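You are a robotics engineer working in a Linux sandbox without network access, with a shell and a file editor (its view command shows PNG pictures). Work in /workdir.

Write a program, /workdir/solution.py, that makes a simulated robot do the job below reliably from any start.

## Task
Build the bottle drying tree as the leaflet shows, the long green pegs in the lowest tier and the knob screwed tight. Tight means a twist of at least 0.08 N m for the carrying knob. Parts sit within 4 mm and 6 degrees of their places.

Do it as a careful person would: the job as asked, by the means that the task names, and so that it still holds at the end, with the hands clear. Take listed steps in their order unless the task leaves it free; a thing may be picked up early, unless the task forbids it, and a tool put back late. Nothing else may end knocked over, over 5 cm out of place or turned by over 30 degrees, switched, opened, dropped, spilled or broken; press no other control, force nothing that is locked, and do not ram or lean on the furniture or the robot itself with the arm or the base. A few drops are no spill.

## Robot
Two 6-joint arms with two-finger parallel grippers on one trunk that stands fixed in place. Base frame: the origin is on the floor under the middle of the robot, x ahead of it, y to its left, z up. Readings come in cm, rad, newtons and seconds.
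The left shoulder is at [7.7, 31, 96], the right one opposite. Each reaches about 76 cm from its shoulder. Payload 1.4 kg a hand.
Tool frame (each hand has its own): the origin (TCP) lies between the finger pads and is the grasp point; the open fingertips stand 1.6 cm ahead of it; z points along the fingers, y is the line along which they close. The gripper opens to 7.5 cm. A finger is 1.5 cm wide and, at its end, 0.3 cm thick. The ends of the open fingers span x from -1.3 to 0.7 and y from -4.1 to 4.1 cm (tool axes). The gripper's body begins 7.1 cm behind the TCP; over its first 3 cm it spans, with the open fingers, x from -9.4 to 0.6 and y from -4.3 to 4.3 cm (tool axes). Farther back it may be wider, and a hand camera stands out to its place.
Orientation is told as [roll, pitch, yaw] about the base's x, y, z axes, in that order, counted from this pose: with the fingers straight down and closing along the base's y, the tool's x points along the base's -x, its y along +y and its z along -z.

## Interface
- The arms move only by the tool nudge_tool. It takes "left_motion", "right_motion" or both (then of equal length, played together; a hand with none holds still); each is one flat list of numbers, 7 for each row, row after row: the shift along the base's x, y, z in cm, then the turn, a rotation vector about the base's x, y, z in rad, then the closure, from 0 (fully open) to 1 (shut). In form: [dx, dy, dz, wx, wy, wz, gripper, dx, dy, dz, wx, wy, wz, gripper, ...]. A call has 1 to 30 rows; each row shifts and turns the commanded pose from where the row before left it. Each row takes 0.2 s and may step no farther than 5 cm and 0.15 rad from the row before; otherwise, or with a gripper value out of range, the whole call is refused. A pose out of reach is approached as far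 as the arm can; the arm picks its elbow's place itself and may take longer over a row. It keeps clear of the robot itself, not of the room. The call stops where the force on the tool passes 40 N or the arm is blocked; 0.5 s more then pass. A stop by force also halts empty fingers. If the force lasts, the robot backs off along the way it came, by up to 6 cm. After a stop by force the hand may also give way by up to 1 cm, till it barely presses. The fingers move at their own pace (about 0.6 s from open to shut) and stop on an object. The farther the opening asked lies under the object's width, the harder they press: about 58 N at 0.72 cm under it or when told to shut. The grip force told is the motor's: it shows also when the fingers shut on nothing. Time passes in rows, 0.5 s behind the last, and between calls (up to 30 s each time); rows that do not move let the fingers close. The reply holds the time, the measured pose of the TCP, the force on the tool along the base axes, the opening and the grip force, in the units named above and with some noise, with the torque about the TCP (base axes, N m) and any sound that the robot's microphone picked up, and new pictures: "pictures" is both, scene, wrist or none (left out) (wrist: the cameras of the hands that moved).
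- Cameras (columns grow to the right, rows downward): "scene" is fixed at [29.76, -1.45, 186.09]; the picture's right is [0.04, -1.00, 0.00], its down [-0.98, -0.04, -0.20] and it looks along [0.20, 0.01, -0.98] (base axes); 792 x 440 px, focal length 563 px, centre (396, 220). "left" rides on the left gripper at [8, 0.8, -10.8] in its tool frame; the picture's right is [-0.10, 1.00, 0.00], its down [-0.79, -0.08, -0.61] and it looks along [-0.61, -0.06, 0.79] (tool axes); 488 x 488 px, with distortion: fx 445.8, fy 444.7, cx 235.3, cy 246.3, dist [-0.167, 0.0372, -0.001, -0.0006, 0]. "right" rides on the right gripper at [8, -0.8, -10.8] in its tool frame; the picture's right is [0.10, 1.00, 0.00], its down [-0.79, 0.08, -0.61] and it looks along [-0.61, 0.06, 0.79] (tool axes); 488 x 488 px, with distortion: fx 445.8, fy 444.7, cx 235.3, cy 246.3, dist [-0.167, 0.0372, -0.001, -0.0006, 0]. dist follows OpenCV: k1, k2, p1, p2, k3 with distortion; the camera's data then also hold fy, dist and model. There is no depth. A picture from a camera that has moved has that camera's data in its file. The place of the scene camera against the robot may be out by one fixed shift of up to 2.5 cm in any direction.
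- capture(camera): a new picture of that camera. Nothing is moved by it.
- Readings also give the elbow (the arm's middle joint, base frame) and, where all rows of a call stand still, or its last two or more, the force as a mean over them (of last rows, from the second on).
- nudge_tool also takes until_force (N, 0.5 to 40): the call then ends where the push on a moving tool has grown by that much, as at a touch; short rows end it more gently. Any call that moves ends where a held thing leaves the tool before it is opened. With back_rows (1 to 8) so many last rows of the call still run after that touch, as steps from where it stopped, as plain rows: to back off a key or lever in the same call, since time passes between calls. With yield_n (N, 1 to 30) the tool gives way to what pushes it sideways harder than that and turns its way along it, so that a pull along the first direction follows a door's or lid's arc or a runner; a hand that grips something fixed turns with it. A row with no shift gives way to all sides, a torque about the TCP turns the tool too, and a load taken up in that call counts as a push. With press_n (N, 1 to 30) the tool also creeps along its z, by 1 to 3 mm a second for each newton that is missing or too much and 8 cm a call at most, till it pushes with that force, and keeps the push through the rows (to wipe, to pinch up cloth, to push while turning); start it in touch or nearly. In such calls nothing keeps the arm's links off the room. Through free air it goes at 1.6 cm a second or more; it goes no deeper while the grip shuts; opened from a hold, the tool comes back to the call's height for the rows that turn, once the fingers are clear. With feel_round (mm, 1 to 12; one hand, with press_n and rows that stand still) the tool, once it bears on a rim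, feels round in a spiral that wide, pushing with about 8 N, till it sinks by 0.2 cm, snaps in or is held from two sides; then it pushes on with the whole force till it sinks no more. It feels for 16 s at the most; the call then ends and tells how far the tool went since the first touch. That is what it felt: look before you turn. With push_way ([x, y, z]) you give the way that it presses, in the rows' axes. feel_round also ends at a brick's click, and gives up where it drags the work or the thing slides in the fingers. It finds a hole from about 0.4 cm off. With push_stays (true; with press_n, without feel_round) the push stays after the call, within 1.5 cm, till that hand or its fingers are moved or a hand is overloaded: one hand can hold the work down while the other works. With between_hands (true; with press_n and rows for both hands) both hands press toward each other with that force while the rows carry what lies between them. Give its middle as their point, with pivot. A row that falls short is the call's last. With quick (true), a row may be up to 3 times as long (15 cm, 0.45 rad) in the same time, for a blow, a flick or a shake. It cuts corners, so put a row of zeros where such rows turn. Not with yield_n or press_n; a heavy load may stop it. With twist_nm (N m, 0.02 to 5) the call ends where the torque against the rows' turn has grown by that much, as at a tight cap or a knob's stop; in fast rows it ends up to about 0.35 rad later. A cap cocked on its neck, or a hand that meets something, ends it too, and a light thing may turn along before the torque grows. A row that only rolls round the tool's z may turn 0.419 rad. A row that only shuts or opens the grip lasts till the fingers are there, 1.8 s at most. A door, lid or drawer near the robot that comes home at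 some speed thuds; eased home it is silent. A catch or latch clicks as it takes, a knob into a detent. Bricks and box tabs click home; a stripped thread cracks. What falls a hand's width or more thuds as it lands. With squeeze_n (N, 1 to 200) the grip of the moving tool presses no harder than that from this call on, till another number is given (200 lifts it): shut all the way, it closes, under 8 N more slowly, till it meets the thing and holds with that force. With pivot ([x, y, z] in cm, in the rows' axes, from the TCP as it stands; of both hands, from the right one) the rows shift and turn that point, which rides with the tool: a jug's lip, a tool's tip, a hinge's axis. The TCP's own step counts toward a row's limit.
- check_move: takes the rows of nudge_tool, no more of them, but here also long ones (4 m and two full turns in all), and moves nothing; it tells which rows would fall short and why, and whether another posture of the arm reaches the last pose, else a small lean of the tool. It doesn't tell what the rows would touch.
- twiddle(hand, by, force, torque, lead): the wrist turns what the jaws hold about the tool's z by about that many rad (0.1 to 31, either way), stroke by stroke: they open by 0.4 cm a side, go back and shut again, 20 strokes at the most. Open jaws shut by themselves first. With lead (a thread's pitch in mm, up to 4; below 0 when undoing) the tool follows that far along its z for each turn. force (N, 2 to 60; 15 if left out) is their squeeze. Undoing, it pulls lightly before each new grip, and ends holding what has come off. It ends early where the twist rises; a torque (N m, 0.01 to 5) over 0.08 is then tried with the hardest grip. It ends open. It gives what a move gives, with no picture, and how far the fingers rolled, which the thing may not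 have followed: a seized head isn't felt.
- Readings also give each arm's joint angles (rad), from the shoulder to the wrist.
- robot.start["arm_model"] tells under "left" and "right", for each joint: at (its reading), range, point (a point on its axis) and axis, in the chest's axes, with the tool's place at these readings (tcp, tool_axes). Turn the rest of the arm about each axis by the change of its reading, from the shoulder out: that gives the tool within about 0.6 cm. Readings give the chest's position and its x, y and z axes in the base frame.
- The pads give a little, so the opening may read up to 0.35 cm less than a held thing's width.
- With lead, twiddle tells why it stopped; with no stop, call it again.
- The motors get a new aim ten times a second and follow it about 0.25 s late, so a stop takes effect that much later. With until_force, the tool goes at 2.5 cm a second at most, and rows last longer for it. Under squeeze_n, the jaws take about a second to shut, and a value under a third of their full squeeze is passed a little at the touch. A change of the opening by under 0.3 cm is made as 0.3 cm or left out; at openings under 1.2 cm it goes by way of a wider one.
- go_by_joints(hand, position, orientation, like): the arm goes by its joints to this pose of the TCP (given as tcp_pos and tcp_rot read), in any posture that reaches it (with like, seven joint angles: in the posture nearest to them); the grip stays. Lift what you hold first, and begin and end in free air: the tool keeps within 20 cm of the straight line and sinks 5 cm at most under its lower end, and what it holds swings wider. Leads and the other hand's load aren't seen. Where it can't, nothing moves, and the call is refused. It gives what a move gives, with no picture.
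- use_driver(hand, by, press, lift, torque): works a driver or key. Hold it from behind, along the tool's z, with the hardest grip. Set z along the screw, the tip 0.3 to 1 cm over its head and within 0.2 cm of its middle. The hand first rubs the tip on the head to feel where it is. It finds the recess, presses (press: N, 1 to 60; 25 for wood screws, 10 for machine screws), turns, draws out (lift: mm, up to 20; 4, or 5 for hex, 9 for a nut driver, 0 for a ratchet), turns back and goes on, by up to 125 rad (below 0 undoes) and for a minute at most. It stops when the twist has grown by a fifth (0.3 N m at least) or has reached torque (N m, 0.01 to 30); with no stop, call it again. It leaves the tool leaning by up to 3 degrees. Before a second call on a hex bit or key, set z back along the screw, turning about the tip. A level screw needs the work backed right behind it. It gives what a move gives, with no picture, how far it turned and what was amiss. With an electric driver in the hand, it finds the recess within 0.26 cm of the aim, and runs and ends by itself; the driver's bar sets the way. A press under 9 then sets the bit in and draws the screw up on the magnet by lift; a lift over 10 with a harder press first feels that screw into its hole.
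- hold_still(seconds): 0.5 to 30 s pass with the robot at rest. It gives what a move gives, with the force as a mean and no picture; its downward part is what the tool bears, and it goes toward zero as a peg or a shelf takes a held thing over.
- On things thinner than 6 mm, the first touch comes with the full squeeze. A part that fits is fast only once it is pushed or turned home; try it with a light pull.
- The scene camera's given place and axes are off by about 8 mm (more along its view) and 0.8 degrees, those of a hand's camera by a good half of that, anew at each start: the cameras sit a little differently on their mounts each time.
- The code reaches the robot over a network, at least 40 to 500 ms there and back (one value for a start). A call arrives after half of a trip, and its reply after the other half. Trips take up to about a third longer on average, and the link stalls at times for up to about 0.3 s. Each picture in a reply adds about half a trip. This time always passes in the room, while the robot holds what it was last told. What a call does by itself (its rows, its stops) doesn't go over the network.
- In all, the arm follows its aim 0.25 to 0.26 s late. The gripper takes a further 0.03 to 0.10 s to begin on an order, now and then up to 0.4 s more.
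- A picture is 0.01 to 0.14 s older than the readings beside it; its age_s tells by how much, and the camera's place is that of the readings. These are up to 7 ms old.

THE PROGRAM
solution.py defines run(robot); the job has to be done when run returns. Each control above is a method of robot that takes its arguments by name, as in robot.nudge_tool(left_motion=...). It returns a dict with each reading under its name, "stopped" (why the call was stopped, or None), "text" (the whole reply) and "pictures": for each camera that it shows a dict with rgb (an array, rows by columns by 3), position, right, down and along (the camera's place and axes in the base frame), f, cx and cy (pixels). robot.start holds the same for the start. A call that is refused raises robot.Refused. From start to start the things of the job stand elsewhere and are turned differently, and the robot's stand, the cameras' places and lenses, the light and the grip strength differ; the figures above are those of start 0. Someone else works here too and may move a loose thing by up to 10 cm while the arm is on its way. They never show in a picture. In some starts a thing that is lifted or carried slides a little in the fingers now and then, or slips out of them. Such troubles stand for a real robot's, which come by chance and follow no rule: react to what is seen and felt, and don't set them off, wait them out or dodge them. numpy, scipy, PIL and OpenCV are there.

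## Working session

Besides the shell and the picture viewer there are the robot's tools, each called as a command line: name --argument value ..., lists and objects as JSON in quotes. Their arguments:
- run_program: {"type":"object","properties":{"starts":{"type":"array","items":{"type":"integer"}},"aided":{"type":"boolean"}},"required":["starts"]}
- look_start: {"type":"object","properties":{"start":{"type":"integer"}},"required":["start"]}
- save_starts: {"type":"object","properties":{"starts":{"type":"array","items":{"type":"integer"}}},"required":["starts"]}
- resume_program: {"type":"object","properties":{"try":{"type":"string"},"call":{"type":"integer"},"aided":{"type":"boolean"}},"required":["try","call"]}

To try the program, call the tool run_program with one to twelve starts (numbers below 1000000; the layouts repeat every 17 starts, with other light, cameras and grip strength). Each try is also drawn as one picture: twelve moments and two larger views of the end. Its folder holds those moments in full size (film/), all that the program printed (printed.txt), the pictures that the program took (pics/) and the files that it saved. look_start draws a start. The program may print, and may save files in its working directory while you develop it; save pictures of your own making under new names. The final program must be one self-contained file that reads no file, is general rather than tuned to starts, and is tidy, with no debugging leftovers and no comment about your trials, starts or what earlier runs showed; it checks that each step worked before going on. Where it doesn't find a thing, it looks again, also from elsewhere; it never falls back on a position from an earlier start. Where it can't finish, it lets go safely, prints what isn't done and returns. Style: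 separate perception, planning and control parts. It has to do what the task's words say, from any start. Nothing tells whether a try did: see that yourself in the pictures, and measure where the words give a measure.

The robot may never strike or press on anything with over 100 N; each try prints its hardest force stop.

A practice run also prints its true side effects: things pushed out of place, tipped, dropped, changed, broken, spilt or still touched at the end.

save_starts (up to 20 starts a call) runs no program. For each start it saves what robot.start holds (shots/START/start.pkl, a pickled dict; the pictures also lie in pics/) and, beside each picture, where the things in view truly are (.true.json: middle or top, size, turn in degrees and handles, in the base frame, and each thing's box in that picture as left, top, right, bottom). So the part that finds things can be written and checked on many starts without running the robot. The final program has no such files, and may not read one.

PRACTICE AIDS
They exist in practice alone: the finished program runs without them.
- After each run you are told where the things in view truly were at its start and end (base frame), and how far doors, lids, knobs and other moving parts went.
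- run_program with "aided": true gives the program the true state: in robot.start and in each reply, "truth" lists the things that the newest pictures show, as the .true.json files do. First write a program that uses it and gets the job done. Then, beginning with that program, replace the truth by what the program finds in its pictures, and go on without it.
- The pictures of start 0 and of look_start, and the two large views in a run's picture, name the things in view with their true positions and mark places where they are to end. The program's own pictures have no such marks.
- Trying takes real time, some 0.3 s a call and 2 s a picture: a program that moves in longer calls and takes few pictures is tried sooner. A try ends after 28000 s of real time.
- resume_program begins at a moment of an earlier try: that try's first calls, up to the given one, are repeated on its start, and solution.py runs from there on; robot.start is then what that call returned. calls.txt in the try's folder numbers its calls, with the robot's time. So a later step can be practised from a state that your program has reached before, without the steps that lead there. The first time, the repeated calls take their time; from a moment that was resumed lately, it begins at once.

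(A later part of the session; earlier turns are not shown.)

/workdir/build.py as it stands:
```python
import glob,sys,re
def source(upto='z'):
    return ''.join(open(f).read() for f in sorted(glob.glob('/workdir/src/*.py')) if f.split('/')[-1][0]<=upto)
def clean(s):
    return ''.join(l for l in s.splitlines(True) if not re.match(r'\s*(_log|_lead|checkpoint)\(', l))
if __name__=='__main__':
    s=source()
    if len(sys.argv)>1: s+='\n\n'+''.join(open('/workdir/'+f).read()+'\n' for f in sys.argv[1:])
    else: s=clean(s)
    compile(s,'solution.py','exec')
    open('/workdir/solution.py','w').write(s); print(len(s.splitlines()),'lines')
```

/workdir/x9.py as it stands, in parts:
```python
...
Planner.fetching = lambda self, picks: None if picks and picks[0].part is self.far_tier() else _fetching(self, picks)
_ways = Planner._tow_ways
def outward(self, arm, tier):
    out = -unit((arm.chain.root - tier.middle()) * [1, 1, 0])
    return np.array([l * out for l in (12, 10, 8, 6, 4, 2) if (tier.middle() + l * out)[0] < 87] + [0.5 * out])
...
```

```bash
cd /workdir && cat src/i_job.py
```

```text
# =============================================================================
# Control 2: looking, taking, seating and screwing
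# =============================================================================

TIGHT_TWIST, THREAD_PITCH, KNOB_SQUEEZE = 0.08, 0.175, 20
STARTED, WELL_IN = 0.15, 0.8
SLIDES = np.array([upright(0.0, 0.0, -down, yaw) for down in (0.0, 1.5, 3.0) for yaw in np.radians(range(-45, 45, 15))])
SWINGS = np.radians(range(-60, 61, 15))


class Skills:
    def __init__(self, robot):
        self.world = World(robot.start)
        self.rig, self.stock, self.plan = Rig(robot, self.world), Stock(self.world), Planner(self.world)
        self.hands, self.doubted = list(self.rig.hands.values()), set()

    # ----- moving and looking -----

    def other(self, hand):
        return next(each for each in self.hands if each is not hand)

    def hands_for(self, place):
        """Both hands, the nearer one first."""
        return sorted(self.hands, key=lambda hand: np.linalg.norm(place - hand.arm.chain.root))

    def go(self, hand, posture):
        route = Room(self.world, hand.arm, hand.arm.opening).route(posture)
        if route is None:
            raise Trouble(f"the {hand.side} arm has no free way")
        hand.travel(route)

    def park(self, *hands):
        """Takes hands out of the way; one that holds something stays over the table."""
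        for hand in hands:
            posture = LADEN if self.world.held_by(hand.arm) else PARKED
            if np.abs(hand.arm.posture() - posture).max() > 0.15:
                self.go(hand, posture)

    def look(self, hand, part):
        """Takes a picture with the hand's camera, and measures a part and what it rests on."""
        sight = self.rig.sight(hand.side)
        for each in [*self.world.under(part), part]:
            sight.measure(each)
        return sight

    def tour(self, hand, marks, count, distances, elevations, visited):
        """Pictures of some marks from postures that are easy, yet unlike those visited."""
        for _ in range(count):
            self.park(self.other(hand))
            postures, costs, _ = viewpoints(self.world, hand.arm, marks, distances, elevations)
            if not len(postures) or self.world.held_by(hand.arm):
                return
            if visited:
                costs = costs - 1.5 * np.linalg.norm(postures[:, None] - visited, axis=2).min(1)
            visited.append(postures[costs.argmin()])
            self.go(hand, visited[-1])
            sight = self.rig.sight(hand.side)
            self.stock.survey(sight)
            self.stock.note(sight)
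            yield sight

    def post(self, helper, hand, frame):
        """Sets the helping hand's camera to watch the other hand's work along the frame's z."""
        marks = carry(frame, np.arange(5)[:, None] * EZ)
        posture = watching_post(self.world, helper.arm, marks, hand.arm.camera.pose()[:3, 3])
        if posture is not None:
            self.go(helper, posture)

    def jolt(self, part, across, yaw):
        """Allows for an unseen move of the thing on the table that a part belongs to."""
        [*self.world.under(part), part][0].loosen(spread_of(across, 0.0, 0.0, yaw))

    # ----- taking a part and putting it down -----

    def reach_for(self, grasp):
        """Brings the open fingers round a part, after a look from close by."""
        hand, arm, part = self.rig.hands[grasp.arm.side], grasp.arm, grasp.part
        hand.open_to(grasp.grips.opening)
        self.go(hand, arm.solve(part.pose() @ grasp.tool @ shift(-EZ * STAND_OFF)))
        if not self.look(hand, part).sees(part):
            raise Trouble(f"the {part.kind} is not seen where it was", part)
        goal, hand.grips = part.pose() @ grasp.tool, grasp.grips
        hand.glide(goal @ shift(-EZ * 2.5), 1.5)
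        hand.glide(goal, 0.7, free=not grasp.grips.dip)
        _log("REACH", _name(part), (inv(goal) @ arm.pose())[:3, 3] * 10)
        return hand

    def shut(self, hand, part, squeeze=FULL_SQUEEZE):
        width = hand.open_to(0.0, squeeze)
        if width < PEG_RADIUS and part not in self.world.tree():
            self.stock.reject(part)
        if not hand.holds_fast():
            raise Trouble(f"the fingers shut to {width:.1f} cm on the {part.kind}", part)

    def withdraw(self, hand):
        """Opens the fingers and draws them back from what they were round."""
        hand.open_to(hand.grips.opening)
        hand.grips = None
        hand.glide(hand.arm.pose() @ shift(-EZ * STAND_OFF), 1.5)

    def pick(self, grasp):
        hand, arm, part, grips = self.reach_for(grasp), grasp.arm, grasp.part, grasp.grips
        self.shut(hand, part)
        self.jolt(part, 0.15, 0.02)
        lift, grip = LIFT * part.way_out(), inv(arm.pose()) @ part.pose() @ grips.flipped @ grips.handle
        grip[1, 3] = 0.0
        grip[:3, :3] = aligning(grip[:3, 2], unit(grip[:3, 2] * [1, 0, 1])) @ grip[:3, :3]
        part.attach(arm, grip @ inv(grips.handle), 0.0)
        self.loosen_grip(hand, part)
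        hand.deliveries = 0
        hand.glide(shift(lift) @ arm.pose(), 0.8, free=False)
        return hand

    def loosen_grip(self, hand, part, scale=1.0):
        """Allows for a slide of the held part between the pads."""
        spread = np.diag(np.square([0.25, 0.08, 0.25, 0.015, 0.05, 0.015]))
        axis = (part.local @ hand.grips.handle)[:3, 2]
        if "tier" in part.kind:
            spread[3:, 3:] += 0.04 ** 2 * np.outer(axis, axis)
        part.loosen(spread * scale ** 2, hand.grips.handle[:3, 3])

    def see_held(self, hand, part, watchers, base=None):
        """Measures how the part lies in the fingers, searching ever more widely, and where its base stands."""
        slides = SLIDES if "tier" in part.kind else [np.eye(4)]
        for scale, swings in ((1.0, [0.0]), (2.0, SWINGS), (6.0, [0.0])):
            self.loosen_grip(hand, part, scale)
            sights = [self.look(each, base) if base else self.rig.sight(each.side) for each in watchers]
            pads = shift((part.local @ hand.grips.handle)[:3, 3])
            places = [pads @ spin(EY * swing) @ inv(pads) @ part.local @ slide for swing in swings for slide in slides]
            if len(places) > 1:
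                choose_place(sights, part, places, [part])
            if any([sight.measure(part) for sight in sights]):
                return base is None or any(sight.sees(base) for sight in sights)
        raise Trouble(f"the {part.kind} is not seen in the hand")

    def set_down(self, hand, part):
        """Stands the held part on a free and handy place of the table, or else lays it there."""
        world, arm, table = self.world, hand.arm, self.world.table
        with contextlib.suppress(Trouble):
            self.see_held(hand, part, [hand])
        ways = (True,) if part.kind in PEG_LENGTHS else (False, True)
        spot = next(filter(None, (self.plan.spot(arm, part, part.local, hand.grips, lying) for lying in ways)), None)
        if spot is None:
            raise Trouble(f"there is no place to put the {part.kind} down")
        place = inv(table.pose()) @ spot[1]
        _log("DOWN", _name(part), place[:3, 3], np.degrees(np.arccos(np.clip(place[2, 2], -1, 1))))
        self.go(hand, arm.solve(shift(EZ * HOVER) @ spot[1] @ inv(part.local)))
        with contextlib.suppress(Trouble):
            self.see_held(hand, part, [hand])
        hand.glide(shift(-EZ * 0.3) @ table.pose() @ place @ inv(part.local), 0.5, free=False)
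        hand.open_to(hand.grips.opening)
        if place[2, 2] > 0.9:
            part.attach(table, righted(place), spread_of(0.4, 0.01, 0.002, 0.1))
        else:
            part.attach(table, place, spread_of(0.6, 0.1, 0.05, 0.1))
        self.withdraw(hand)
        if not self.look(hand, part).sees(part):
            raise Trouble(f"the {part.kind} is not seen where it was put down", part)
        if part in world.strays():
            raise Trouble(f"the {part.kind} could not be stood up")

    # ----- putting a part into its seat -----

    def enter(self, hand, part, base, mouth):
        """Starts the held part into the mouth of its seat, after rehearsing the way just short of it."""
        arm, helper, trim, planned = hand.arm, self.other(hand), np.zeros(3), part.local

        def tool_at(height):
            return base.pose() @ mouth @ shift(trim + EZ * height) @ inv(part.local)

        def offset():
            return (inv(base.pose() @ mouth) @ part.pose())[:3, 3]

        self.post(helper, hand, base.pose() @ mouth)
        for _ in range(5):
            if not self.see_held(hand, part, [helper, hand], base):
                raise Trouble(f"the {base.kind} is not seen where it was", base)
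            ends = arm.solve(np.array([tool_at(1.8), tool_at(-FITTINGS[part.kind].depth)]))
            turned = np.linalg.norm(gap(part.local, planned)[3:])
            if not hand.holds_fast() or turned > 0.25 or Room(self.world, arm, arm.opening).slack(ends).min() < -0.03:
                raise Trouble(f"the {part.kind} has slid in the fingers")
            _log("seen", offset() * 10)
            hand.glide(tool_at(1.8), 0.7)
            for gain in (0.9, 0.5):
                hand.run_up(tool_at(1.8), tool_at(0.5))
                miss = offset() - EZ * 0.5
                trim -= gain * miss * [1, 1, 0.5]
                _log("rehearsed", miss * 10)
                if gain > 0.8:
                    self.look(helper, base).measure(part)
            hand.run_up(tool_at(1.4), tool_at(-0.6))
            _log("ENTER", _name(part), _, offset() * 10)
            if -offset()[2] > STARTED + 1.5 * max(np.hypot(*offset()[:2]) - 0.2, 0.0):
                return
            hand.glide(tool_at(1.8), 0.7, free=False)
            self.jolt(base, 0.2, 0.015)
        raise Trouble(f"the {part.kind} doesn't go in")

    def sink(self, hand, part, base, seat, pushes):
        """Takes a started part down its seat, the knob onto its thread, aiming so far beyond the seat in each push.
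        Tells how high it still stands."""
        arm, helper, depth, is_knob = hand.arm, self.other(hand), FITTINGS[part.kind].depth, part.kind == "knob"
        for beyond in pushes:
            if is_knob:
                pivot = part.pose()[:3, 3]
                angle = self.plan.free_turn(arm, pivot, arm.pose(), [part])
                hand.glide(arc(pivot, arm.pose(), -angle, [1.0], -beyond * EZ)[0, 0], 1.2, free=False)
            else:
                hand.glide(base.pose() @ seat @ shift(-EZ * beyond) @ inv(part.local), 0.4, free=False)
            self.jolt(base, 0.3, 0.02)
            self.see_held(hand, part, [helper, hand] if is_knob else [helper], base)
            place = inv(base.pose() @ seat) @ part.pose()
            height, aside = place[2, 3], np.hypot(*carry(place, EZ * depth)[:2])
            _log("BOTTOM", place[:3, 3] * 10, aside * 10)
            if aside > 0.8 or height > depth - STARTED:
                raise Trouble(f"the {part.kind} has missed its seat", base)
            if is_knob or height < 0.25:
                return height
        if height > depth - WELL_IN or aside > 0.4:
            raise Trouble(f"the {part.kind} sticks in the mouth of its seat", base)
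        return height

    def put_in(self, hand, part, base, seat, pushes=(0.2, 0.5)):
        """Carries the held part to its seat and puts it in, or backs out again. Tells how high it still stands."""
        mouth = seat @ shift(EZ * FITTINGS[part.kind].depth)
        hover = base.pose() @ mouth @ shift(EZ * HOVER) @ inv(part.local)
        self.go(hand, hand.arm.solve(hover))
        try:
            self.enter(hand, part, base, mouth)
            return self.sink(hand, part, base, seat, pushes)
        except Trouble:
            out = (base.pose() @ mouth)[:3, 2]
            hand.glide(shift(out * np.dot(out, gap(hover, hand.arm.pose())[:3])) @ hand.arm.pose(), 0.7, free=False)
            raise

    def insert(self, hand, part, base, seat):
        """Puts the held part into its seat, lets go, and looks whether it sits there."""
        helper, height = self.other(hand), self.put_in(hand, part, base, seat)
        hand.open_to(hand.grips.opening)
        drop = 0.0 if part.kind == "knob" else height / 2
        spread = spread_of(0.04, 0.15 + abs(drop), 0.02 + 0.06 * abs(drop), 0.03 * ("tier" in part.kind))
        part.settle(base, seat, spread, height - drop)
        self.doubted.add(part)
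        self.withdraw(hand)
        self.jolt(base, 0.15, 0.01)
        if any([self.look(each, part).sees(part) for each in (helper, hand)]):
            self.doubted.remove(part)
        _log("SEATED", _name(part), part not in self.doubted, base.kind, part.misfit() * [10, 10, 10, 57, 57, 57])
        self.park(helper, hand)

    def tow(self, tier, grasp, drag):
        """Drags a tier that is out of reach nearer, by a peg held into one of its sockets. The peg stays in hand."""
        hand, arm, peg = self.pick(grasp), grasp.arm, grasp.part
        seat = self.plan.seating(peg, grasp.grips, tier, PEG_SEATS, drag)
        if seat is None:
            raise Trouble(f"the {tier.kind} is out of reach")
        self.put_in(hand, peg, tier, seat, pushes=(-0.3,))
        self.park(self.other(hand))
        _log("TOW", DEV["calls"], _name(tier), drag)
        hand.glide(shift(drag) @ arm.pose(), 0.6, free=False)
        tier.local = shift(drag) @ tier.local
        self.jolt(tier, 0.8, 0.15)
        hand.glide(shift((tier.pose() @ seat)[:3, 2] * (SOCKET_DEPTH + HOVER)) @ arm.pose(), 0.5, free=False)

    # ----- moving the tree, and screwing -----

    def move_tree(self, angle, drift):
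        """Turns and shifts the tree on the table by its uppermost tier, as far as one easy stroke goes."""
        dish = self.world.dish
        moves = [(share * np.clip(angle, -QUARTER, QUARTER), share * drift) for share in (1.0, 0.7, 0.5, 0.3)]
        for angle, drift in moves:
            grasp = self.plan.turning(angle, drift)
            if grasp and grasp.cost < 3 * EASY:
                break
        if grasp is None:
            raise Trouble("the tree can't be moved")
        _log("MOVE", np.degrees(angle), drift, grasp.arm.side, grasp.cost)
        hand, arm, tier = self.reach_for(grasp), grasp.arm, grasp.part
        self.shut(hand, tier)
        self.doubted.update(self.world.strays())
        shares = eased(max(abs(angle) / 0.08, np.linalg.norm(drift) / 0.7))
        hand.follow(arm.solve(arc(dish.pose()[:3, 3], arm.pose(), angle, shares, drift)[0]), free=False)
        dish.local = shift(drift) @ dish.local @ spin(EZ * angle)
        dish.loosen(spread_of(0.4 + 0.04 * np.linalg.norm(drift), 0.0, 0.0, 0.07))
        tier.loosen(spread_of(0.02, 0.1, 0.005, 0.04))
        self.withdraw(hand)
        if not self.look(hand, tier).sees(tier):
            self.doubted.add(dish)
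        self.park(hand)

    def follow_tree(self, hand, knob, sweep):
        """Measures the tree after a stroke. Tells how far it has turned along, and whether the knob was seen."""
        dish, before = self.world.dish, heading(self.world.dish.pose())
        for tier in self.world.tiers():
            tier.settle(tier.parent, tier.seat, spread_of(0.03, 0.03, 0.008, 0.02))
        self.jolt(dish, 0.4, 0.0)
        knob.loosen(spread_of(0.02, 0.05, 0.005, 0.0))
        sights = [self.rig.sight("scene"), self.rig.sight(hand.side)]
        measure_tree(sights, -np.arange(0.0, sweep + 0.1, 0.1))
        return wrap(before - heading(dish.pose())), sights[1].measure(knob)

    def screw(self, knob):
        """Turns the knob down stroke by stroke, till it twists far harder than it has to or takes the tree along.
        Tells the twist of the last stroke."""
        stroke = self.plan.stroke(knob)
        if stroke is None:
            raise Trouble("the knob can't be reached for turning")
        grasp, sweep = stroke
        _log("STROKE", grasp.arm.side, np.degrees(sweep), np.degrees(np.arccos(-grasp.tool[2, 2])), grasp.cost)
        first = pose(knob.pose()[:3, :3]) @ grasp.tool
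        hand, idle, signs, blind = self.reach_for(grasp), [], 0, 0

        def tool_at(angle, sink=0.0):
            return shift(knob.pose()[:3, 3] - sink * EZ) @ spin(-EZ * angle) @ first

        for _ in range(int(2.0 * STUD_HEIGHT / THREAD_PITCH * 2 * np.pi / sweep)):
            if np.linalg.norm(gap(tool_at(0.0), hand.arm.pose())[:3]) > 0.3:
                hand.glide(tool_at(0.0))
            self.shut(hand, knob, KNOB_SQUEEZE)
            hand.glide(tool_at(sweep, 0.2), 1.5, free=False)
            twist = hand.twist() - np.median(idle or [0.05])
            idle += [hand.twist()] if knob.misfit()[2] > THREAD_PITCH else []
            hand.open_to(grasp.grips.opening)
            hand.glide(tool_at(0.0), 1.8)
            followed, seen = self.follow_tree(hand, knob, sweep)
            signs = signs + 1 if twist > 2 * TIGHT_TWIST or followed > 0.3 * sweep else 0
            blind = 0 if seen else blind + 1
            _log("SCREW", round(knob.misfit()[2] * 10, 2), "twist", round(twist, 2), "followed", round(np.degrees(followed), 1), signs, blind)
            if signs == 2 or blind == 3:
                break
        self.withdraw(hand)
        self.park(hand)
        if signs < 2:
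            raise Trouble("the knob hasn't come tight", knob)
        return twist


# =============================================================================
# The job
# =============================================================================

MOST_STEPS, MOST_SETBACKS, MOST_FAR_FETCHES = 90, 8, 8
MOST_SHIFT, MOST_TILT = 0.4, np.radians(6)
SEARCH_PLACES = [(x, y) for y in (-42.0, -15.0, 15.0, 42.0) for x in (42.0, 66.0)]
NAMES = {"green": "long green peg", "white": "short white peg"}


class Job(Skills):
    def __init__(self, robot):
        super().__init__(robot)
        self.sought, self.searched_from = set(), {side: [] for side in SIDES}
        self.calibrated, self.tight, self.done = False, False, False
        self.homings, self.far_fetches = 0, 0

    # ----- knowing where everything is -----

    def take_stock(self):
        """Makes sure of where everything stands, looking again from elsewhere for what is missing."""
        world, stock = self.world, self.stock
        self.park(*self.hands)
        sight = self.rig.sight("scene")
        stock.check(sight)
        stock.gather(sight)
        self.inspect()
        if set(world.lost()) - (set() if self.plan.setbacks else self.sought):
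            self.search()
        self.sought = set(world.lost())
        self.park(*self.hands)
        missing = [part.kind for part in world.lost() if part.kind not in PEG_LENGTHS]
        if missing:
            raise Trouble("not found: " + ", ".join(missing))
        stock.conclude()

    def calibrate(self):
        """Learns how the arms and their cameras differ from their readings, in views of the kit from all round."""
        for hand in self.hands:
            list(self.tour(hand, carry(self.world.dish.pose(), [4 * EZ]), 6, (30.0, 38.0, 46.0), (35, 50, 65, 80), []))
        self.calibrated = True

    def views_of(self, part):
        """Close views of a part from several sides."""
        marks = carry(part.pose(), part.shape.core[::len(part.shape.core) // 8 + 1])
        elevations = (35, 45, 55) if part.parent is self.world.table else (20, 35, 50, 65)
        for hand in self.hands_for(part.middle()):
            distances = np.array([23.0, 27.0, 33.0]) + 0.6 * min(part.shape.girth, 10.0)
            yield from self.tour(hand, marks, 3, distances, elevations, [])

    def inspect(self):
        """Looks at the parts that are newly found or in doubt, and gives up those that are not there."""
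        world, stock = self.world, self.stock
        while True:
            parts = [part for part in world.parts if part in self.doubted or part in stock.finds]
            if not parts:
                return
            part = min(parts, key=lambda part: (part is not world.dish, len(world.under(part)), part.middle()[1]))
            needed, misses = 2 if part in stock.finds else 1, 0
            for sight in self.views_of(part):
                self.doubted -= {each for each in parts if sight.sees(each)}
                needed, misses = needed - stock.confirms(sight, part), misses + sight.misses(part)
                _log("   view", _name(part), round(stock.sureness(sight.fits[part], part), 2) if sight.sees(part) else None)
                if not needed or misses == 3:
                    break
            self.doubted.discard(part)
            _log("INSPECTED", DEV["calls"], _name(part), "needed", needed, "misses", misses, part.middle(), part.pose()[:3, 2])
            if needed and part in stock.finds:
                stock.reject(part)
            elif needed and misses > 1 and (part.parent is world.table or not world.seated_on(part)):
                part.lose()
            elif part is world.dish and not self.calibrated:
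                self.calibrate()
            stock.finds.pop(part, None)

    def search(self):
        """Looks over the table with the hands' cameras, first where the missing parts were last."""
        world = self.world
        hint = np.clip(world.lost()[0].middle()[:2], (42.0, -50.0), (70.0, 50.0))
        places = sorted(SEARCH_PLACES, key=lambda place: np.linalg.norm(place - hint))
        in_dish = [(world.dish.middle()[:2], rank) for rank in (0, 1) if world.dish.placed and world.area]
        for place, rank in [(hint, 0), *in_dish, *((place, 0) for place in places), (hint, 0)]:
            if not world.lost():
                return
            marks = np.array([[*place, TABLE_HEIGHT + 2.0]])
            hand = self.hands_for(marks[0])[rank]
            for sight in self.tour(hand, marks, 1, (36.0, 44.0, 52.0), (45, 55, 65, 80), self.searched_from[hand.side]):
                self.stock.gather(sight)
                self.inspect()

    # ----- building -----

    def deliver(self, hand):
        """Seats what the hand holds; puts it by if it isn't its turn, or if that can't be done from this grip."""
        world, part, wanted = self.world, self.world.held_by(hand.arm), self.plan.wanted()
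        goals, hand.deliveries = [], hand.deliveries + 1
        if wanted and wanted[0] == part.kind and hand.grips.central and hand.holds_fast() and hand.deliveries <= 3:
            goals.append(wanted[1:])
        if part.kind in PEG_LENGTHS and hand.deliveries <= 4:
            racks = sorted(world.of_kind("rack"), key=lambda rack: np.linalg.norm(rack.middle() - hand.arm.chain.root))
            goals += [(rack, world.free_seats(rack)) for rack in racks]
        for base, seats in goals:
            seat = self.plan.seating(part, hand.grips, base, seats)
            if seat is not None:
                return self.insert(hand, part, base, seat)
        self.set_down(hand, part)

    def draw_near(self):
        """Fetches a tier that stands far off, or else tows it. Tells whether there was such a thing to do."""
        tier = self.plan.far_tier()
        if tier is None or self.far_fetches >= MOST_FAR_FETCHES:
            return False
        grasp = self.plan.fetching(self.plan.picks([tier], anyhow=True))
        towing = None if grasp else self.plan.towing(tier)
        _log("FAR", DEV["calls"], _name(tier), tier.middle(), [(_name(g.part), g.arm.side, round(g.cost, 2), round(np.degrees(np.arccos(-g.tool[2, 2])))) for g in (grasp, towing and towing[0]) if g])
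        self.far_fetches += bool(grasp or towing)
        if grasp:
            self.deliver(self.pick(grasp))
        elif towing:
            self.tow(tier, *towing)
        return bool(grasp or towing)

    def clear_up(self):
        """Takes up a stray part, or turns the tree to get at one. Tells whether either could be done."""
        world, grasp = self.world, self.plan.salvage()
        _log("STRAY", DEV["calls"], [(_name(part), part.parent.kind) for part in world.strays()], grasp and (round(grasp.cost, 2), _name(grasp.part), grasp.arm.side, round(np.degrees(np.arccos(-grasp.tool[2, 2]))), grasp.grips.width))
        if grasp:
            self.deliver(self.pick(grasp))
            return True
        near = any(np.linalg.norm(part.middle() - world.dish.middle()) < 2 * DISH_RADIUS for part in world.strays())
        angle = self.plan.turn_for(self.plan.salvage, None) if near and world.tiers() else 0.0
        if angle:
            self.move_tree(angle, np.zeros(3))
        return bool(angle)

    def bring(self, kind, base, seats):
        """Takes the next part, or first turns the tree or fetches the part where that makes it easier."""
        world, plan = self.world, self.plan
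        parts = [part for part in world.of_kind(kind) if part not in world.tree() + world.strays()]
        picks = plan.picks(parts)
        grasp = plan.transfer(picks, base, seats)
        _log("BRING", kind, grasp and (round(grasp.cost, 2), _name(grasp.part), grasp.arm.side, round(np.degrees(np.arccos(-grasp.tool[2, 2])))))
        if kind in PEG_LENGTHS and (grasp is None or grasp.cost > EASY):
            angle = plan.turn_for(lambda: plan.transfer(picks, base, seats), grasp)
            if angle:
                return self.move_tree(angle, np.clip(plan.way_home(), -2.0, 2.0))
        if grasp is None:
            picks = plan.picks(parts, anyhow=True)
            grasp = plan.transfer(picks, base, seats) if kind in PEG_LENGTHS else plan.fetching(picks)
            _log("FETCH", grasp and (_name(grasp.part), grasp.arm.side, grasp.cost, grasp.grips.width))
        if grasp is None:
            for part in world.strays() if plan.setbacks == 2 else ():
                self.stock.reject(part)
            raise Trouble(f"no {NAMES.get(kind, kind)} can be found and brought to the tree", *world.strays())
        self.deliver(self.pick(grasp))

    def tighten(self):
        """Screws the knob tight, and has every part of the tree measured anew."""
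        tree = self.world.tree()
        twist = self.screw(self.world.of_kind("knob")[0])
        print(f"The knob has been turned home with a twist of {twist:.2f} N m.")
        self.tight, self.doubted = True, set(tree)
        for part in tree[1:]:
            part.settle(part.parent, part.seat, spread_of(0.05, 0.15, 0.015, 0.02 * ("tier" in part.kind)))

    def step(self):
        """Does the next thing that the leaflet asks for."""
        world, plan = self.world, self.plan
        self.take_stock()
        holder = next((hand for hand in self.hands if world.held_by(hand.arm)), None)
        self.tight = self.tight and world.of_kind("knob")[0] in world.tree()
        if holder:
            self.deliver(holder)
        elif world.strays() and self.clear_up():
            return
        elif world.tiers() and self.homings < 3 and np.linalg.norm(plan.way_home()) > 3.5:
            self.homings += 1
            self.move_tree(0.0, plan.way_home())
        elif self.draw_near():
            return
        elif plan.wanted():
            self.bring(*plan.wanted())
        elif not self.tight:
            self.tighten()
        else:
            self.done = True

    def recover(self, trouble):
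        """After trouble: notes what is in doubt or has left the fingers, and frees a hand that is round something."""
        world = self.world
        self.doubted.update(each for part in trouble.parts for each in [*world.under(part), part])
        for hand in self.hands:
            part = world.held_by(hand.arm)
            if part and hand.open_to(0.0) < PEG_RADIUS:
                part.lose()
                hand.grips = None
                self.doubted.update(each for each in world.parts
                                    if each.shape.girth > 2 and np.linalg.norm(each.middle() - part.middle()) < 20)
            elif part is None and hand.grips:
                self.withdraw(hand)

    def build(self):
        trouble = None
        for _ in range(MOST_STEPS):
            try:
                if trouble:
                    self.recover(trouble)
                self.step()
                trouble, self.plan.setbacks = None, 0
                checkpoint(self, "step")
            except Trouble as setback:
                print("Setback:", setback)
                _log("TROUBLE", DEV["calls"], setback)
                trouble, self.plan.setbacks = setback, self.plan.setbacks + 1
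                checkpoint(self, "trouble")
            if self.done or self.plan.setbacks > MOST_SETBACKS:
                break

    def let_go(self):
        """Puts down what a hand still holds, and takes both hands clear."""
        with contextlib.suppress(Trouble):
            self.recover(Trouble("the job is given up"))
            for hand in self.hands:
                if self.world.held_by(hand.arm):
                    self.set_down(hand, self.world.held_by(hand.arm))
        for hand in self.hands:
            with contextlib.suppress(Trouble):
                self.park(hand)

    def shortfalls(self):
        """What isn't done, as far as the robot has seen."""
        tree = self.world.tree()[1:]
        left = collections.Counter(NAMES.get(part.kind, part.kind) for part in self.world.kit[1:]
                                   if part.kind != "rack" and part not in tree)
        faults = [f"{count} x {name} not on the tree" for name, count in left.items()]
        faults += [f"a {NAMES.get(part.kind, part.kind)} sits badly" for part in tree
                   if np.linalg.norm(part.misfit()[:3]) > MOST_SHIFT or np.linalg.norm(part.misfit()[3:5]) > MOST_TILT]
        return faults + ([] if self.tight else ["the knob is not screwed tight"])


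def run(robot):
    job = Job(robot)
    try:
        job.build()
    finally:
        job.let_go()
        faults = job.shortfalls()
        print("Not done: " + "; ".join(faults) if faults else "The tree is built and the knob is tight.")
```

```bash
cd /workdir && cat src/a_geometry.py | head -60 && cat src/g_planning2.py
```

```text
"""Builds the bottle drying tree: three tiers on the dish, four pegs in each (the long green ones lowest), and the knob.

Perception fits models of the parts to the cameras' pictures and keeps their poses, together with the errors of the arms
and cameras, in one filter. Planning chooses grasps, viewpoints and free routes from that. Control moves the arms, and
checks each step by sight before the next.
"""

import collections
import contextlib
import functools

import cv2
import numpy as np
from scipy.sparse.csgraph import dijkstra
from scipy.spatial.transform import Rotation

# =============================================================================
# Geometry (lengths in cm, angles in rad, poses as 4 x 4 matrices)
# =============================================================================

EX, EY, EZ = np.eye(3)
QUARTER = np.pi / 2


def unit(v):
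    v = np.asarray(v, float)
    return v / np.maximum(np.linalg.norm(v, axis=-1, keepdims=True), 1e-12)


def cross(a, b):
    a, b = np.asarray(a), np.asarray(b)
    return np.stack([a[..., 1] * b[..., 2] - a[..., 2] * b[..., 1],
                     a[..., 2] * b[..., 0] - a[..., 0] * b[..., 2],
                     a[..., 0] * b[..., 1] - a[..., 1] * b[..., 0]], -1)


def skew(v):
    return np.array([[0.0, -v[2], v[1]], [v[2], 0.0, -v[0]], [-v[1], v[0], 0.0]])


def rot(vector):
    """Rotation matrix of a rotation vector."""
    return cv2.Rodrigues(np.asarray(vector, float).reshape(3, 1))[0]


def rotvec(matrix):
    return Rotation.from_matrix(matrix).as_rotvec()


def pose(rotation=np.eye(3), place=(0.0, 0.0, 0.0)):
    out = np.eye(4)
    out[:3, :3], out[:3, 3] = rotation, place
    return out


def turns(axis, angles):
    """Rotation matrices about one of the base axes."""
    angles = np.asarray(angles, float)
    i, j = (axis + 1) % 3, (axis + 2) % 3
    out = np.zeros(angles.shape + (3, 3))


# =============================================================================
# Planning 2: grasps, and what to do next
# =============================================================================

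TURN_COUNT, STAND_OFF, HOVER, LIFT, EASY = 36, 8.0, 3.0, 4.0, 1.3
WORKPLACE, FAR_OFF, LONGEST_STROKE = np.array([49.0, 0.0]), 74.0, np.radians(75)


class Grips:
    """The ways to grip a round stretch of a part: tool poses (slant x turn) in the part's frame, and their costs.

    `slants` holds the slants in degrees for each distance of the grip from the TCP toward the fingertips. A part
    whose ends are alike may be taken `flipped`; with a `dip` the fingertips may go down onto what it lies on."""

    def __init__(self, handle, width, opening, best_slant, slants, flipped=np.eye(4), dip=0.0):
        self.handle, self.width, self.opening, self.flipped, self.dip = handle, width, opening, flipped, dip
        self.central = not handle[:2, 3].any()
        backs, slants = np.array([(back, np.radians(slant)) for back in slants for slant in slants[back]]).T
        rows = poses(turns(1, -slants) @ FINGERS_DOWN, np.zeros(3)) @ poses(np.eye(3), -backs[:, None] * EZ)
        self.tools = handle @ spins(2 * np.pi, TURN_COUNT) @ rows[:, None]
        self.costs = (2.0 * (slants - np.radians(best_slant)) ** 2 + 1.5 * backs)[:, None]


Pick = collections.namedtuple("Pick", "arm part grips costs")
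Grasp = collections.namedtuple("Grasp", "cost arm part grips tool")
Fitting = collections.namedtuple("Fitting", "symmetry depth grips other_grips")


def tier_fitting():
    column = shift(EZ * 6.4), 2 * COLUMN_RADIUS, 6.0, 30
    sockets = [Grips(mouth @ shift(-EZ * 0.6), 2 * SOCKET_OUTER, 3.6, 0, {0.0: range(-110, 111, 10)})
               for mouth in MOUTHS]
    return Fitting(4, PLUG_HEIGHT, Grips(*column, {0.0: range(15, 76, 5), 0.9: range(55, 77, 3)}),
                   [Grips(*column, {0.0: range(-110, 131, 5), 0.9: range(55, 120, 3)}), *sockets])


def knob_fitting():
    head = shift(EZ * 2.5), 2 * KNOB_RADIUS, 6.3, 35
    return Fitting(TURN_COUNT, STUD_HEIGHT, Grips(*head, {0.0: range(15, 66, 5), 0.9: range(48, 63, 2)}),
                   [Grips(*head, {0.0: range(-175, 181, 5), 0.9: range(48, 181, 4)}, dip=0.35),
                    Grips(shift(EZ * 0.25), 2 * KNOB_STEM_RADIUS, 4.4, -150, {0.9: range(-180, -124, 5)})])


def peg_fitting(length):
    across = [*range(-100, -49, 10), *range(50, 101, 10)]
    slants = {0.0: range(-100, 101, 10), 0.85: across, 1.1: across, 1.35: across}
    ends = np.eye(4), pose(rot(EX * np.pi), EZ * length)
    return Fitting(TURN_COUNT, SOCKET_DEPTH,
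                   Grips(shift(EZ * (length - 2.0)), 2 * PEG_RADIUS, 2.8, 8, {0.0: range(-5, 41, 5)}),
                   [Grips(shift(EZ * height), 2 * PEG_RADIUS, 2.3, 20, slants, flipped, 0.45)
                    for height in (length - 2.5, length / 2) for flipped in ends])


FITTINGS = {"tier": tier_fitting(), "top tier": tier_fitting(), "knob": knob_fitting(),
            **{kind: peg_fitting(length) for kind, length in PEG_LENGTHS.items()}}
TURNING_GRIPS = Grips(shift(EZ * 6.5), 2 * COLUMN_RADIUS, 5.4, 30, {0.0: range(15, 76, 5)})
SCREWING_GRIPS = Grips(shift(EZ * 2.5), 2 * KNOB_RADIUS, 5.9, 50, {0.0: range(30, 76, 5)})


def runs_to(tools, lift, drag=0.0):
    """For each tool pose: the ways back along its fingers, along the lift, along a drag before the lift; and itself."""
    tools = tools.reshape(-1, 4, 4)
    ways = [lift, lift / 2] if np.any(lift) else []
    ways += [drag + lift, drag, 2 * drag / 3, drag / 3] if np.any(drag) else []
    return np.stack([tools @ shift(-EZ * STAND_OFF * share) for share in (1.0, 0.5)]
                    + [shift(way) @ tools for way in ways] + [tools], 1)


def arc(pivot, tools, angle, shares, drift):
    """Where tool poses get to (n x shares x 4 x 4) as they turn about the upright through the pivot, which drifts."""
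    return np.stack([shift(pivot + share * drift) @ spin(EZ * angle * share) @ shift(-pivot) @ tools.reshape(-1, 4, 4)
                     for share in shares], 1)


def cheapest(options):
    possible = [option for option in options if option and np.isfinite(option[0])]
    return min(possible, key=lambda option: option[0], default=None)


class Planner:
    """Chooses parts, grasps and places. After setbacks it chooses more loosely, so as not to try the same again."""

    def __init__(self, world):
        self.world, self.setbacks, self.random = world, 0, np.random.default_rng(2)

    def wanted(self):
        """What the leaflet asks for next: the kind of part, what it goes on, and its seats there. None at the end."""
        world, tiers = self.world, self.world.tiers()
        for level, tier in enumerate(tiers):
            if world.free_seats(tier):
                return "white" if level else "green", tier, world.free_seats(tier)
        if not tiers:
            return STACK[0], world.dish, [DISH_SEAT]
        if any(part.kind == "knob" for part in world.tree()):
            return None
        return STACK[len(tiers)], tiers[-1], [TIER_SEAT]

    # ----- grasps -----

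    def _costs(self, arm, grips, frame, without, lift, least=0.25, slants=slice(None), drag=0.0):
        """For each grasp, the cost of having it on a part at the frame, with the ways in and out."""
        room = Room(self.world, arm, grips.opening, without, loaded=False)
        costs = np.full(grips.tools.shape[:2], np.inf)
        costs[slants] = room.costs(runs_to(frame @ grips.tools[slants], lift, drag), least).reshape(-1, TURN_COUNT)
        return costs

    def _grasp(self, arm, part, grips, costs):
        whim = self.setbacks * (0.3 * self.random.random(costs.shape) + 0.7 * self.random.random())
        costs = costs + grips.costs + whim
        best = np.unravel_index(costs.argmin(), costs.shape)
        return Grasp(costs[best], arm, part, grips, grips.flipped @ grips.tools[best])

    def picks(self, parts, anyhow=False):
        """How the arms can take the parts: by the usual grips, or anyhow."""
        least = 0.25 - 0.1 * self.setbacks * anyhow
        picks = [Pick(arm, part, grips, self._costs(arm, grips, shift(grips.dip * EZ) @ part.pose() @ grips.flipped,
                                                    [part], LIFT * part.way_out(), least))
                 for arm in self.world.arms.values() for part in parts
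                 for grips in (FITTINGS[part.kind].other_grips if anyhow else [FITTINGS[part.kind].grips])]
        return [pick for pick in picks if np.isfinite(pick.costs).any()]

    def transfer(self, picks, base, seats, drag=0.0):
        """The grasp that most easily gets a part into one of the seats, and then drags the base along; or None."""
        groups, grasps = collections.defaultdict(list), []
        for pick in picks:
            groups[pick.arm, pick.grips] += [pick] if pick.grips.central else []
        for (arm, grips), group in groups.items():
            for seat in seats if group else ():
                symmetry, depth = FITTINGS[group[0].part.kind][:2]
                frame, slants = base.pose() @ seat, np.isfinite([pick.costs for pick in group]).any((0, 2))
                costs = self._costs(arm, grips, frame, [], frame[:3, 2] * (depth + HOVER), slants=slants, drag=drag)
                costs = np.min([np.roll(costs, roll, 1) for roll in range(0, TURN_COUNT, TURN_COUNT // symmetry)], 0)
                grasps += [self._grasp(arm, pick.part, grips, pick.costs + costs - 0.05 * len(group)) for pick in group]
        return cheapest(grasps)

    def seating(self, part, grips, base, seats, drag=0.0):
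        """Of the seats, and the turns in which the held part fits them, the easiest; None if none can be reached."""
        symmetry, depth = FITTINGS[part.kind][:2]
        room, options = Room(self.world, part.parent, grips.opening, loaded=False), []
        for seat in seats:
            ways = seat @ spins(2 * np.pi, symmetry)
            lift = (base.pose() @ seat)[:3, 2] * (depth + HOVER)
            costs = room.costs(runs_to(base.pose() @ ways @ inv(part.local), lift, drag), 0.0)
            options.append((costs.min(), ways[costs.argmin()]))
        return cheapest(options) and cheapest(options)[1]

    # ----- bringing things within easy reach -----

    @staticmethod
    def _stances(part, held, lying):
        """Poses in which to let go of a held part, and their costs: upright or leaning so little that it rights itself,
        or lying, best flat and with its foot toward the robot."""
        if lying:
            rest, count = 116 if "tier" in part.kind else 90, min(FITTINGS[part.kind].symmetry, 12)
            ways = [(yaw, raised) for yaw in np.radians(range(0, 360, 24)) for raised in (0, 25, 50)]
            stances = np.vstack([spin(EZ * yaw) @ tipped(part.kind, rest - raised) @ spins(2 * np.pi, count)
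                                 for yaw, raised in ways])
            return stances, np.repeat([2 * (1 - np.cos(yaw)) + 0.3 * raised for yaw, raised in ways], count)
        leans, steeper = np.radians([0.0, 8.0, 15.0]), unit(cross(held[2, :3], -EZ))
        stances = spins(2 * np.pi, 24)[:, None] @ np.array([part.shape.resting(rot(steeper * lean)) for lean in leans])
        return stances.reshape(-1, 4, 4), np.tile(12 * leans, 24)

    def spot(self, arm, part, held, grips, lying):
        """A free place at which the arm can put a part down and take it again: (cost, pose), or None."""
        world, (low, high), table = self.world, self.world.area, self.world.table.pose()
        places = np.array([(x, y, 0.0) for x in np.arange(low[0], high[0] + 1, 2.5)
                           for y in np.arange(low[1] - 6, high[1] + 7, 2.5)])
        size = np.linalg.norm(part.shape.points - part.shape.core.mean(0), axis=1).max()
        gaps = world.solids([part]).clearance(carry(table, places) + 2 * EZ, size, 6.0)
        away = np.linalg.norm((places - arm.chain.root)[:, :2], axis=1)
        haul = np.linalg.norm((places - part.pose()[:3, 3])[:, :2], axis=1)
        costs = (0.1 * (away - (36.0 if lying else 52.0))) ** 2 - 0.2 * gaps + 0.02 * haul
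        costs += self.setbacks * self.random.random(len(costs))
        fine = (gaps > 2.0) & (np.linalg.norm(places[:, :2] - WORKPLACE, axis=1) > DISH_RADIUS + 8.0)
        room, (stances, extra) = Room(world, arm, grips.opening, [part], loaded=False), self._stances(part, held, lying)
        options, next_grips = [], FITTINGS[part.kind].other_grips[0] if lying else FITTINGS[part.kind].grips
        for index in sorted(np.flatnonzero(fine), key=costs.__getitem__)[:30]:
            frames = table @ shift(places[index]) @ stances
            awkward = room.costs(runs_to(shift(2 * grips.dip * EZ) @ frames @ inv(held), LIFT * EZ), 0.0) + extra
            if np.isfinite(awkward.min()):
                frame = frames[awkward.argmin()]
                rest = frame if lying else table @ righted(inv(table) @ frame)
                again = (self._costs(arm, next_grips, rest, [part], LIFT * EZ) + next_grips.costs).min()
                options.append((costs[index] + 0.5 * awkward.min() + (min(again, 10.0) if lying else again), frame))
                if len(options) > 5:
                    break
        return cheapest(options)

    def fetching(self, picks):
        """The grasp with which a part is best stood in a handier place, or laid there if it can't stay astray."""
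        grasps = [self._grasp(arm, part, grips, np.where(np.arange(len(costs))[:, None] == slant, costs, np.inf))
                  for arm, part, grips, costs in picks for slant in np.flatnonzero(np.isfinite(costs).any(1))]
        wanted = self.wanted()
        pressing = [part for part in self.world.strays()
                    if part.parent is self.world.dish or (wanted and wanted[0] == part.kind)]
        to_stand = [grasp for grasp in grasps if grasp.part.kind not in PEG_LENGTHS and grasp.tool[2, 2] < 0.1]
        to_lay = [grasp for grasp in grasps if grasp.part in pressing]
        for lying, suited in ((False, to_stand), (True, to_lay)):
            for grasp in sorted(suited, key=lambda grasp: grasp.cost)[:24]:
                if self.spot(grasp.arm, grasp.part, inv(grasp.tool), grasp.grips, lying):
                    return grasp
        return None

    def salvage(self):
        """The grasp with which a stray part is best taken to the tree, a rack or a free place; or None."""
        world, wanted, picks = self.world, self.wanted(), self.picks(self.world.strays(), anyhow=True)
        pegs = [pick for pick in picks if pick.part.kind in PEG_LENGTHS]
        grasps = [self.transfer(pegs, rack, world.free_seats(rack)) for rack in world.of_kind("rack")]
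        grasps.append(wanted and self.transfer([pick for pick in picks if pick.part.kind == wanted[0]], *wanted[1:]))
        return cheapest(grasps) or self.fetching(picks)

    def far_tier(self):
        """A tier that stands too far off for either hand to take it by its column, or None."""
        world = self.world
        roots = np.array([carry(arm.base(), arm.chain.root) for arm in world.arms.values()])
        return next((part for part in world.on(world.table) if "tier" in part.kind and part not in world.strays()
                     and np.linalg.norm((part.middle() - roots)[:, :2], axis=1).min() > FAR_OFF), None)

    def _drags(self, tier):
        """The free shifts of a tier toward the nearer shoulder, the best first."""
        balls, others = tier.solids().balls(), self.world.solids([tier])
        inward = min((arm.chain.root - tier.middle() for arm in self.world.arms.values()), key=np.linalg.norm)
        inwards = turns(2, np.radians([0, 20, -20, 40, -40])) @ unit(inward * [1, 1, 0])
        drags = np.vstack([length * inwards for length in (10.0, 7.0, 4.0)])
        steps = np.linspace(0, drags, 6)[1:, :, None]
        return drags[others.clearance(balls[:, :3] + steps, balls[:, 3]).min((0, 2)) > 1.0]

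    def towing(self, tier):
        """How a tier is best towed by a peg from the racks, held into a socket: the grasp and the drag; or None."""
        pegs = [peg for rack in self.world.of_kind("rack") for peg in self.world.seated_on(rack)]
        picks = self.picks(pegs) + self.picks(pegs, anyhow=True)
        for drag in self._drags(tier) if self.transfer(picks, tier, PEG_SEATS) else ():
            grasp = self.transfer(picks, tier, PEG_SEATS, drag)
            if grasp:
                return grasp, drag
        return None

    # ----- moving the tree -----

    def way_home(self):
        """The free, straight shift that brings the tree nearest to where both arms work well."""
        dish = self.world.dish
        here = dish.pose()[:3, 3]
        others = self.world.solids([part for part in self.world.parts if part.rests_on(dish)])
        goals = [(*(WORKPLACE + [x, y]), here[2]) for x in np.arange(0.0, 16.0) for y in np.arange(-9.0, 10.0)]
        goals = np.array(goals + [here])
        rim = DISH_RADIUS * spins(2 * np.pi, 48)[:, :3, 0] + DISH_RIM * EZ
        gaps = others.clearance(np.linspace(here, goals, 9)[:, :, None] + rim, np.zeros(1)).min(2)
        on_table = goals[:, 0] > min(self.world.area[0][0] + 2.0, here[0] - 0.1)
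        fine = on_table & (gaps >= min(gaps[0, 0], 2.5) - 0.1).all(0)
        costs = np.linalg.norm(goals[:, :2] - WORKPLACE, axis=1) + 0.3 * np.linalg.norm(goals - here, axis=1)
        return goals[np.where(fine, costs, np.inf).argmin()] - here

    def turn_for(self, choose, present):
        """The turn of the tree after which `choose` gives the easiest grasp; 0 if none clearly beats the present."""
        dish, options = self.world.dish, [present and (present.cost - 1.0, 0.0), (1e3, 0.0)]
        for angle in np.radians([30, -30, 45, -45, 60, -60, 90, -90, 120, -120, 150, -150, 180]):
            with dish.supposed(dish.local @ spin(EZ * angle)):
                then = choose()
            options.append(then and (then.cost + 0.3 * abs(angle), angle))
            if abs(angle) > 0.7 and cheapest(options)[0] < 0.3 * abs(angle) + 0.5:
                break
        return cheapest(options)[1]

    def turning(self, angle, drift):
        """The grasp on the uppermost tier that serves best to turn and shift the tree so, or None."""
        world, dish, tier, grips = self.world, self.world.dish, self.world.tiers()[-1], TURNING_GRIPS
        frame, tree, grasps = tier.pose(), [part for part in world.parts if part.rests_on(dish)], []
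        for arm in world.arms.values():
            costs = self._costs(arm, grips, frame, [tier], np.zeros(3))
            with dish.supposed(shift(drift) @ dish.local @ spin(EZ * angle)):
                costs += self._costs(arm, grips, tier.pose(), [tier], np.zeros(3))
            fine = np.isfinite(costs)
            if fine.any():
                runs = arc(frame[:3, 3], frame @ grips.tools[fine], angle, np.linspace(0, 1, 13)[1:-1], drift)
                costs[fine] += Room(world, arm, grips.width, tree).costs(runs, 0.8)
            grasps.append(self._grasp(arm, tier, grips, costs))
        return cheapest(grasps)

    # ----- screwing -----

    def free_turn(self, arm, pivot, tool, without):
        """How far the tool can turn clockwise about the upright through the pivot."""
        angles = np.arange(1, 22) * np.radians(5)
        room = Room(self.world, arm, SCREWING_GRIPS.opening, without, loaded=False)
        fine = room.costs(runs_to(arc(pivot, tool, -1.0, angles, np.zeros(3)), np.zeros(3)), 0.25) < 1.5 * EASY
        return np.r_[0.0, angles][np.cumprod(fine).sum()]

    def stroke(self, knob):
        """The grasp that has the knob in view and turns it well, however the pegs stand, and how far; or None."""
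        world, grips, frame, options = self.world, SCREWING_GRIPS, knob.pose(), []
        marks, blockers = carry(frame, knob.shape.points[::7] + 0.2 * EZ), world.solids([knob])
        for arm in world.arms.values():
            costs = np.zeros(grips.tools.shape[:2])
            for angle in np.arange(4) * QUARTER / 4:
                with world.dish.supposed(world.dish.local @ spin(EZ * angle)):
                    costs = np.maximum(costs, self._costs(arm, grips, frame, [knob], np.zeros(3)))
            span = int(LONGEST_STROKE * TURN_COUNT / (2 * np.pi)) + 2
            ring = np.array([np.roll(costs, steps, 1) for steps in range(span)])
            ring = np.where(np.cumprod(ring < 1.5 * EASY, 0), ring, 4.0)
            costs = np.where(ring[3] < 4.0, ring.mean(0), np.inf)
            fine = np.isfinite(costs)
            eyes = (frame @ grips.tools[fine] @ arm.camera.local)[:, :3, 3]
            costs[fine] += [3.0 * blockers.hide(marks, eye).mean() for eye in eyes]
            options.append(self._grasp(arm, knob, grips, costs))
        grasp = cheapest(options)
        if grasp is None:
            return None
        return grasp, min(self.free_turn(grasp.arm, frame[:3, 3], frame @ grasp.tool, [knob]) - 0.05, LONGEST_STROKE)
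```

```bash
cd /workdir && sed -i 's/_tow_ways/_drags/g; s/def outward(self, arm, tier):/def outward(self, tier):\n    arm = min(self.world.arms.values(), key=lambda a: np.linalg.norm(a.chain.root - tier.middle()))/' x9.py && cat x9.py && python3 build.py hooks.py x9.py && ls runs | tail -12
```

```text
FAR_OFF = 66.0
_fetching = Planner.fetching
Planner.fetching = lambda self, picks: None if picks and picks[0].part is self.far_tier() else _fetching(self, picks)
_ways = Planner._drags
def outward(self, tier):
    arm = min(self.world.arms.values(), key=lambda a: np.linalg.norm(a.chain.root - tier.middle()))
    out = -unit((arm.chain.root - tier.middle()) * [1, 1, 0])
    return np.array([l * out for l in (12, 10, 8, 6, 4, 2) if (tier.middle() + l * out)[0] < 87] + [0.5 * out])
def run(robot):
    job = Job(Counted(robot)); trouble = None; pushed = False
    for _ in range(30):
        try:
            if trouble: job.recover(trouble)
            held = any(job.world.held_by(a) for a in job.world.arms.values())
            if job.far_fetches and not held and not job.plan.far_tier() and not job.world.strays() and not job.world.lost(): break
            if not job.calibrated: job.take_stock()
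            if job.plan.far_tier() is None and not job.far_fetches: break
            Planner._drags = outward if job.far_fetches == 0 else _ways
            job.step(); trouble, job.plan.setbacks = None, 0; checkpoint(job, 'step')
        except Trouble as setback:
            print('Setback:', setback); _log('TROUBLE', DEV['calls'], setback)
            trouble, job.plan.setbacks = setback, job.plan.setbacks + 1; checkpoint(job, 'trouble')
        if job.plan.setbacks > 3 or len(job.world.tree()) > 3: break
    job.let_go(); report(job)
2678 lines
033_start1018
033_start1019
034_start1011
035_start306
035_start308
035_start312
035_start313
036_start309
036_start316
036_start322
036_start323
036_start330
```

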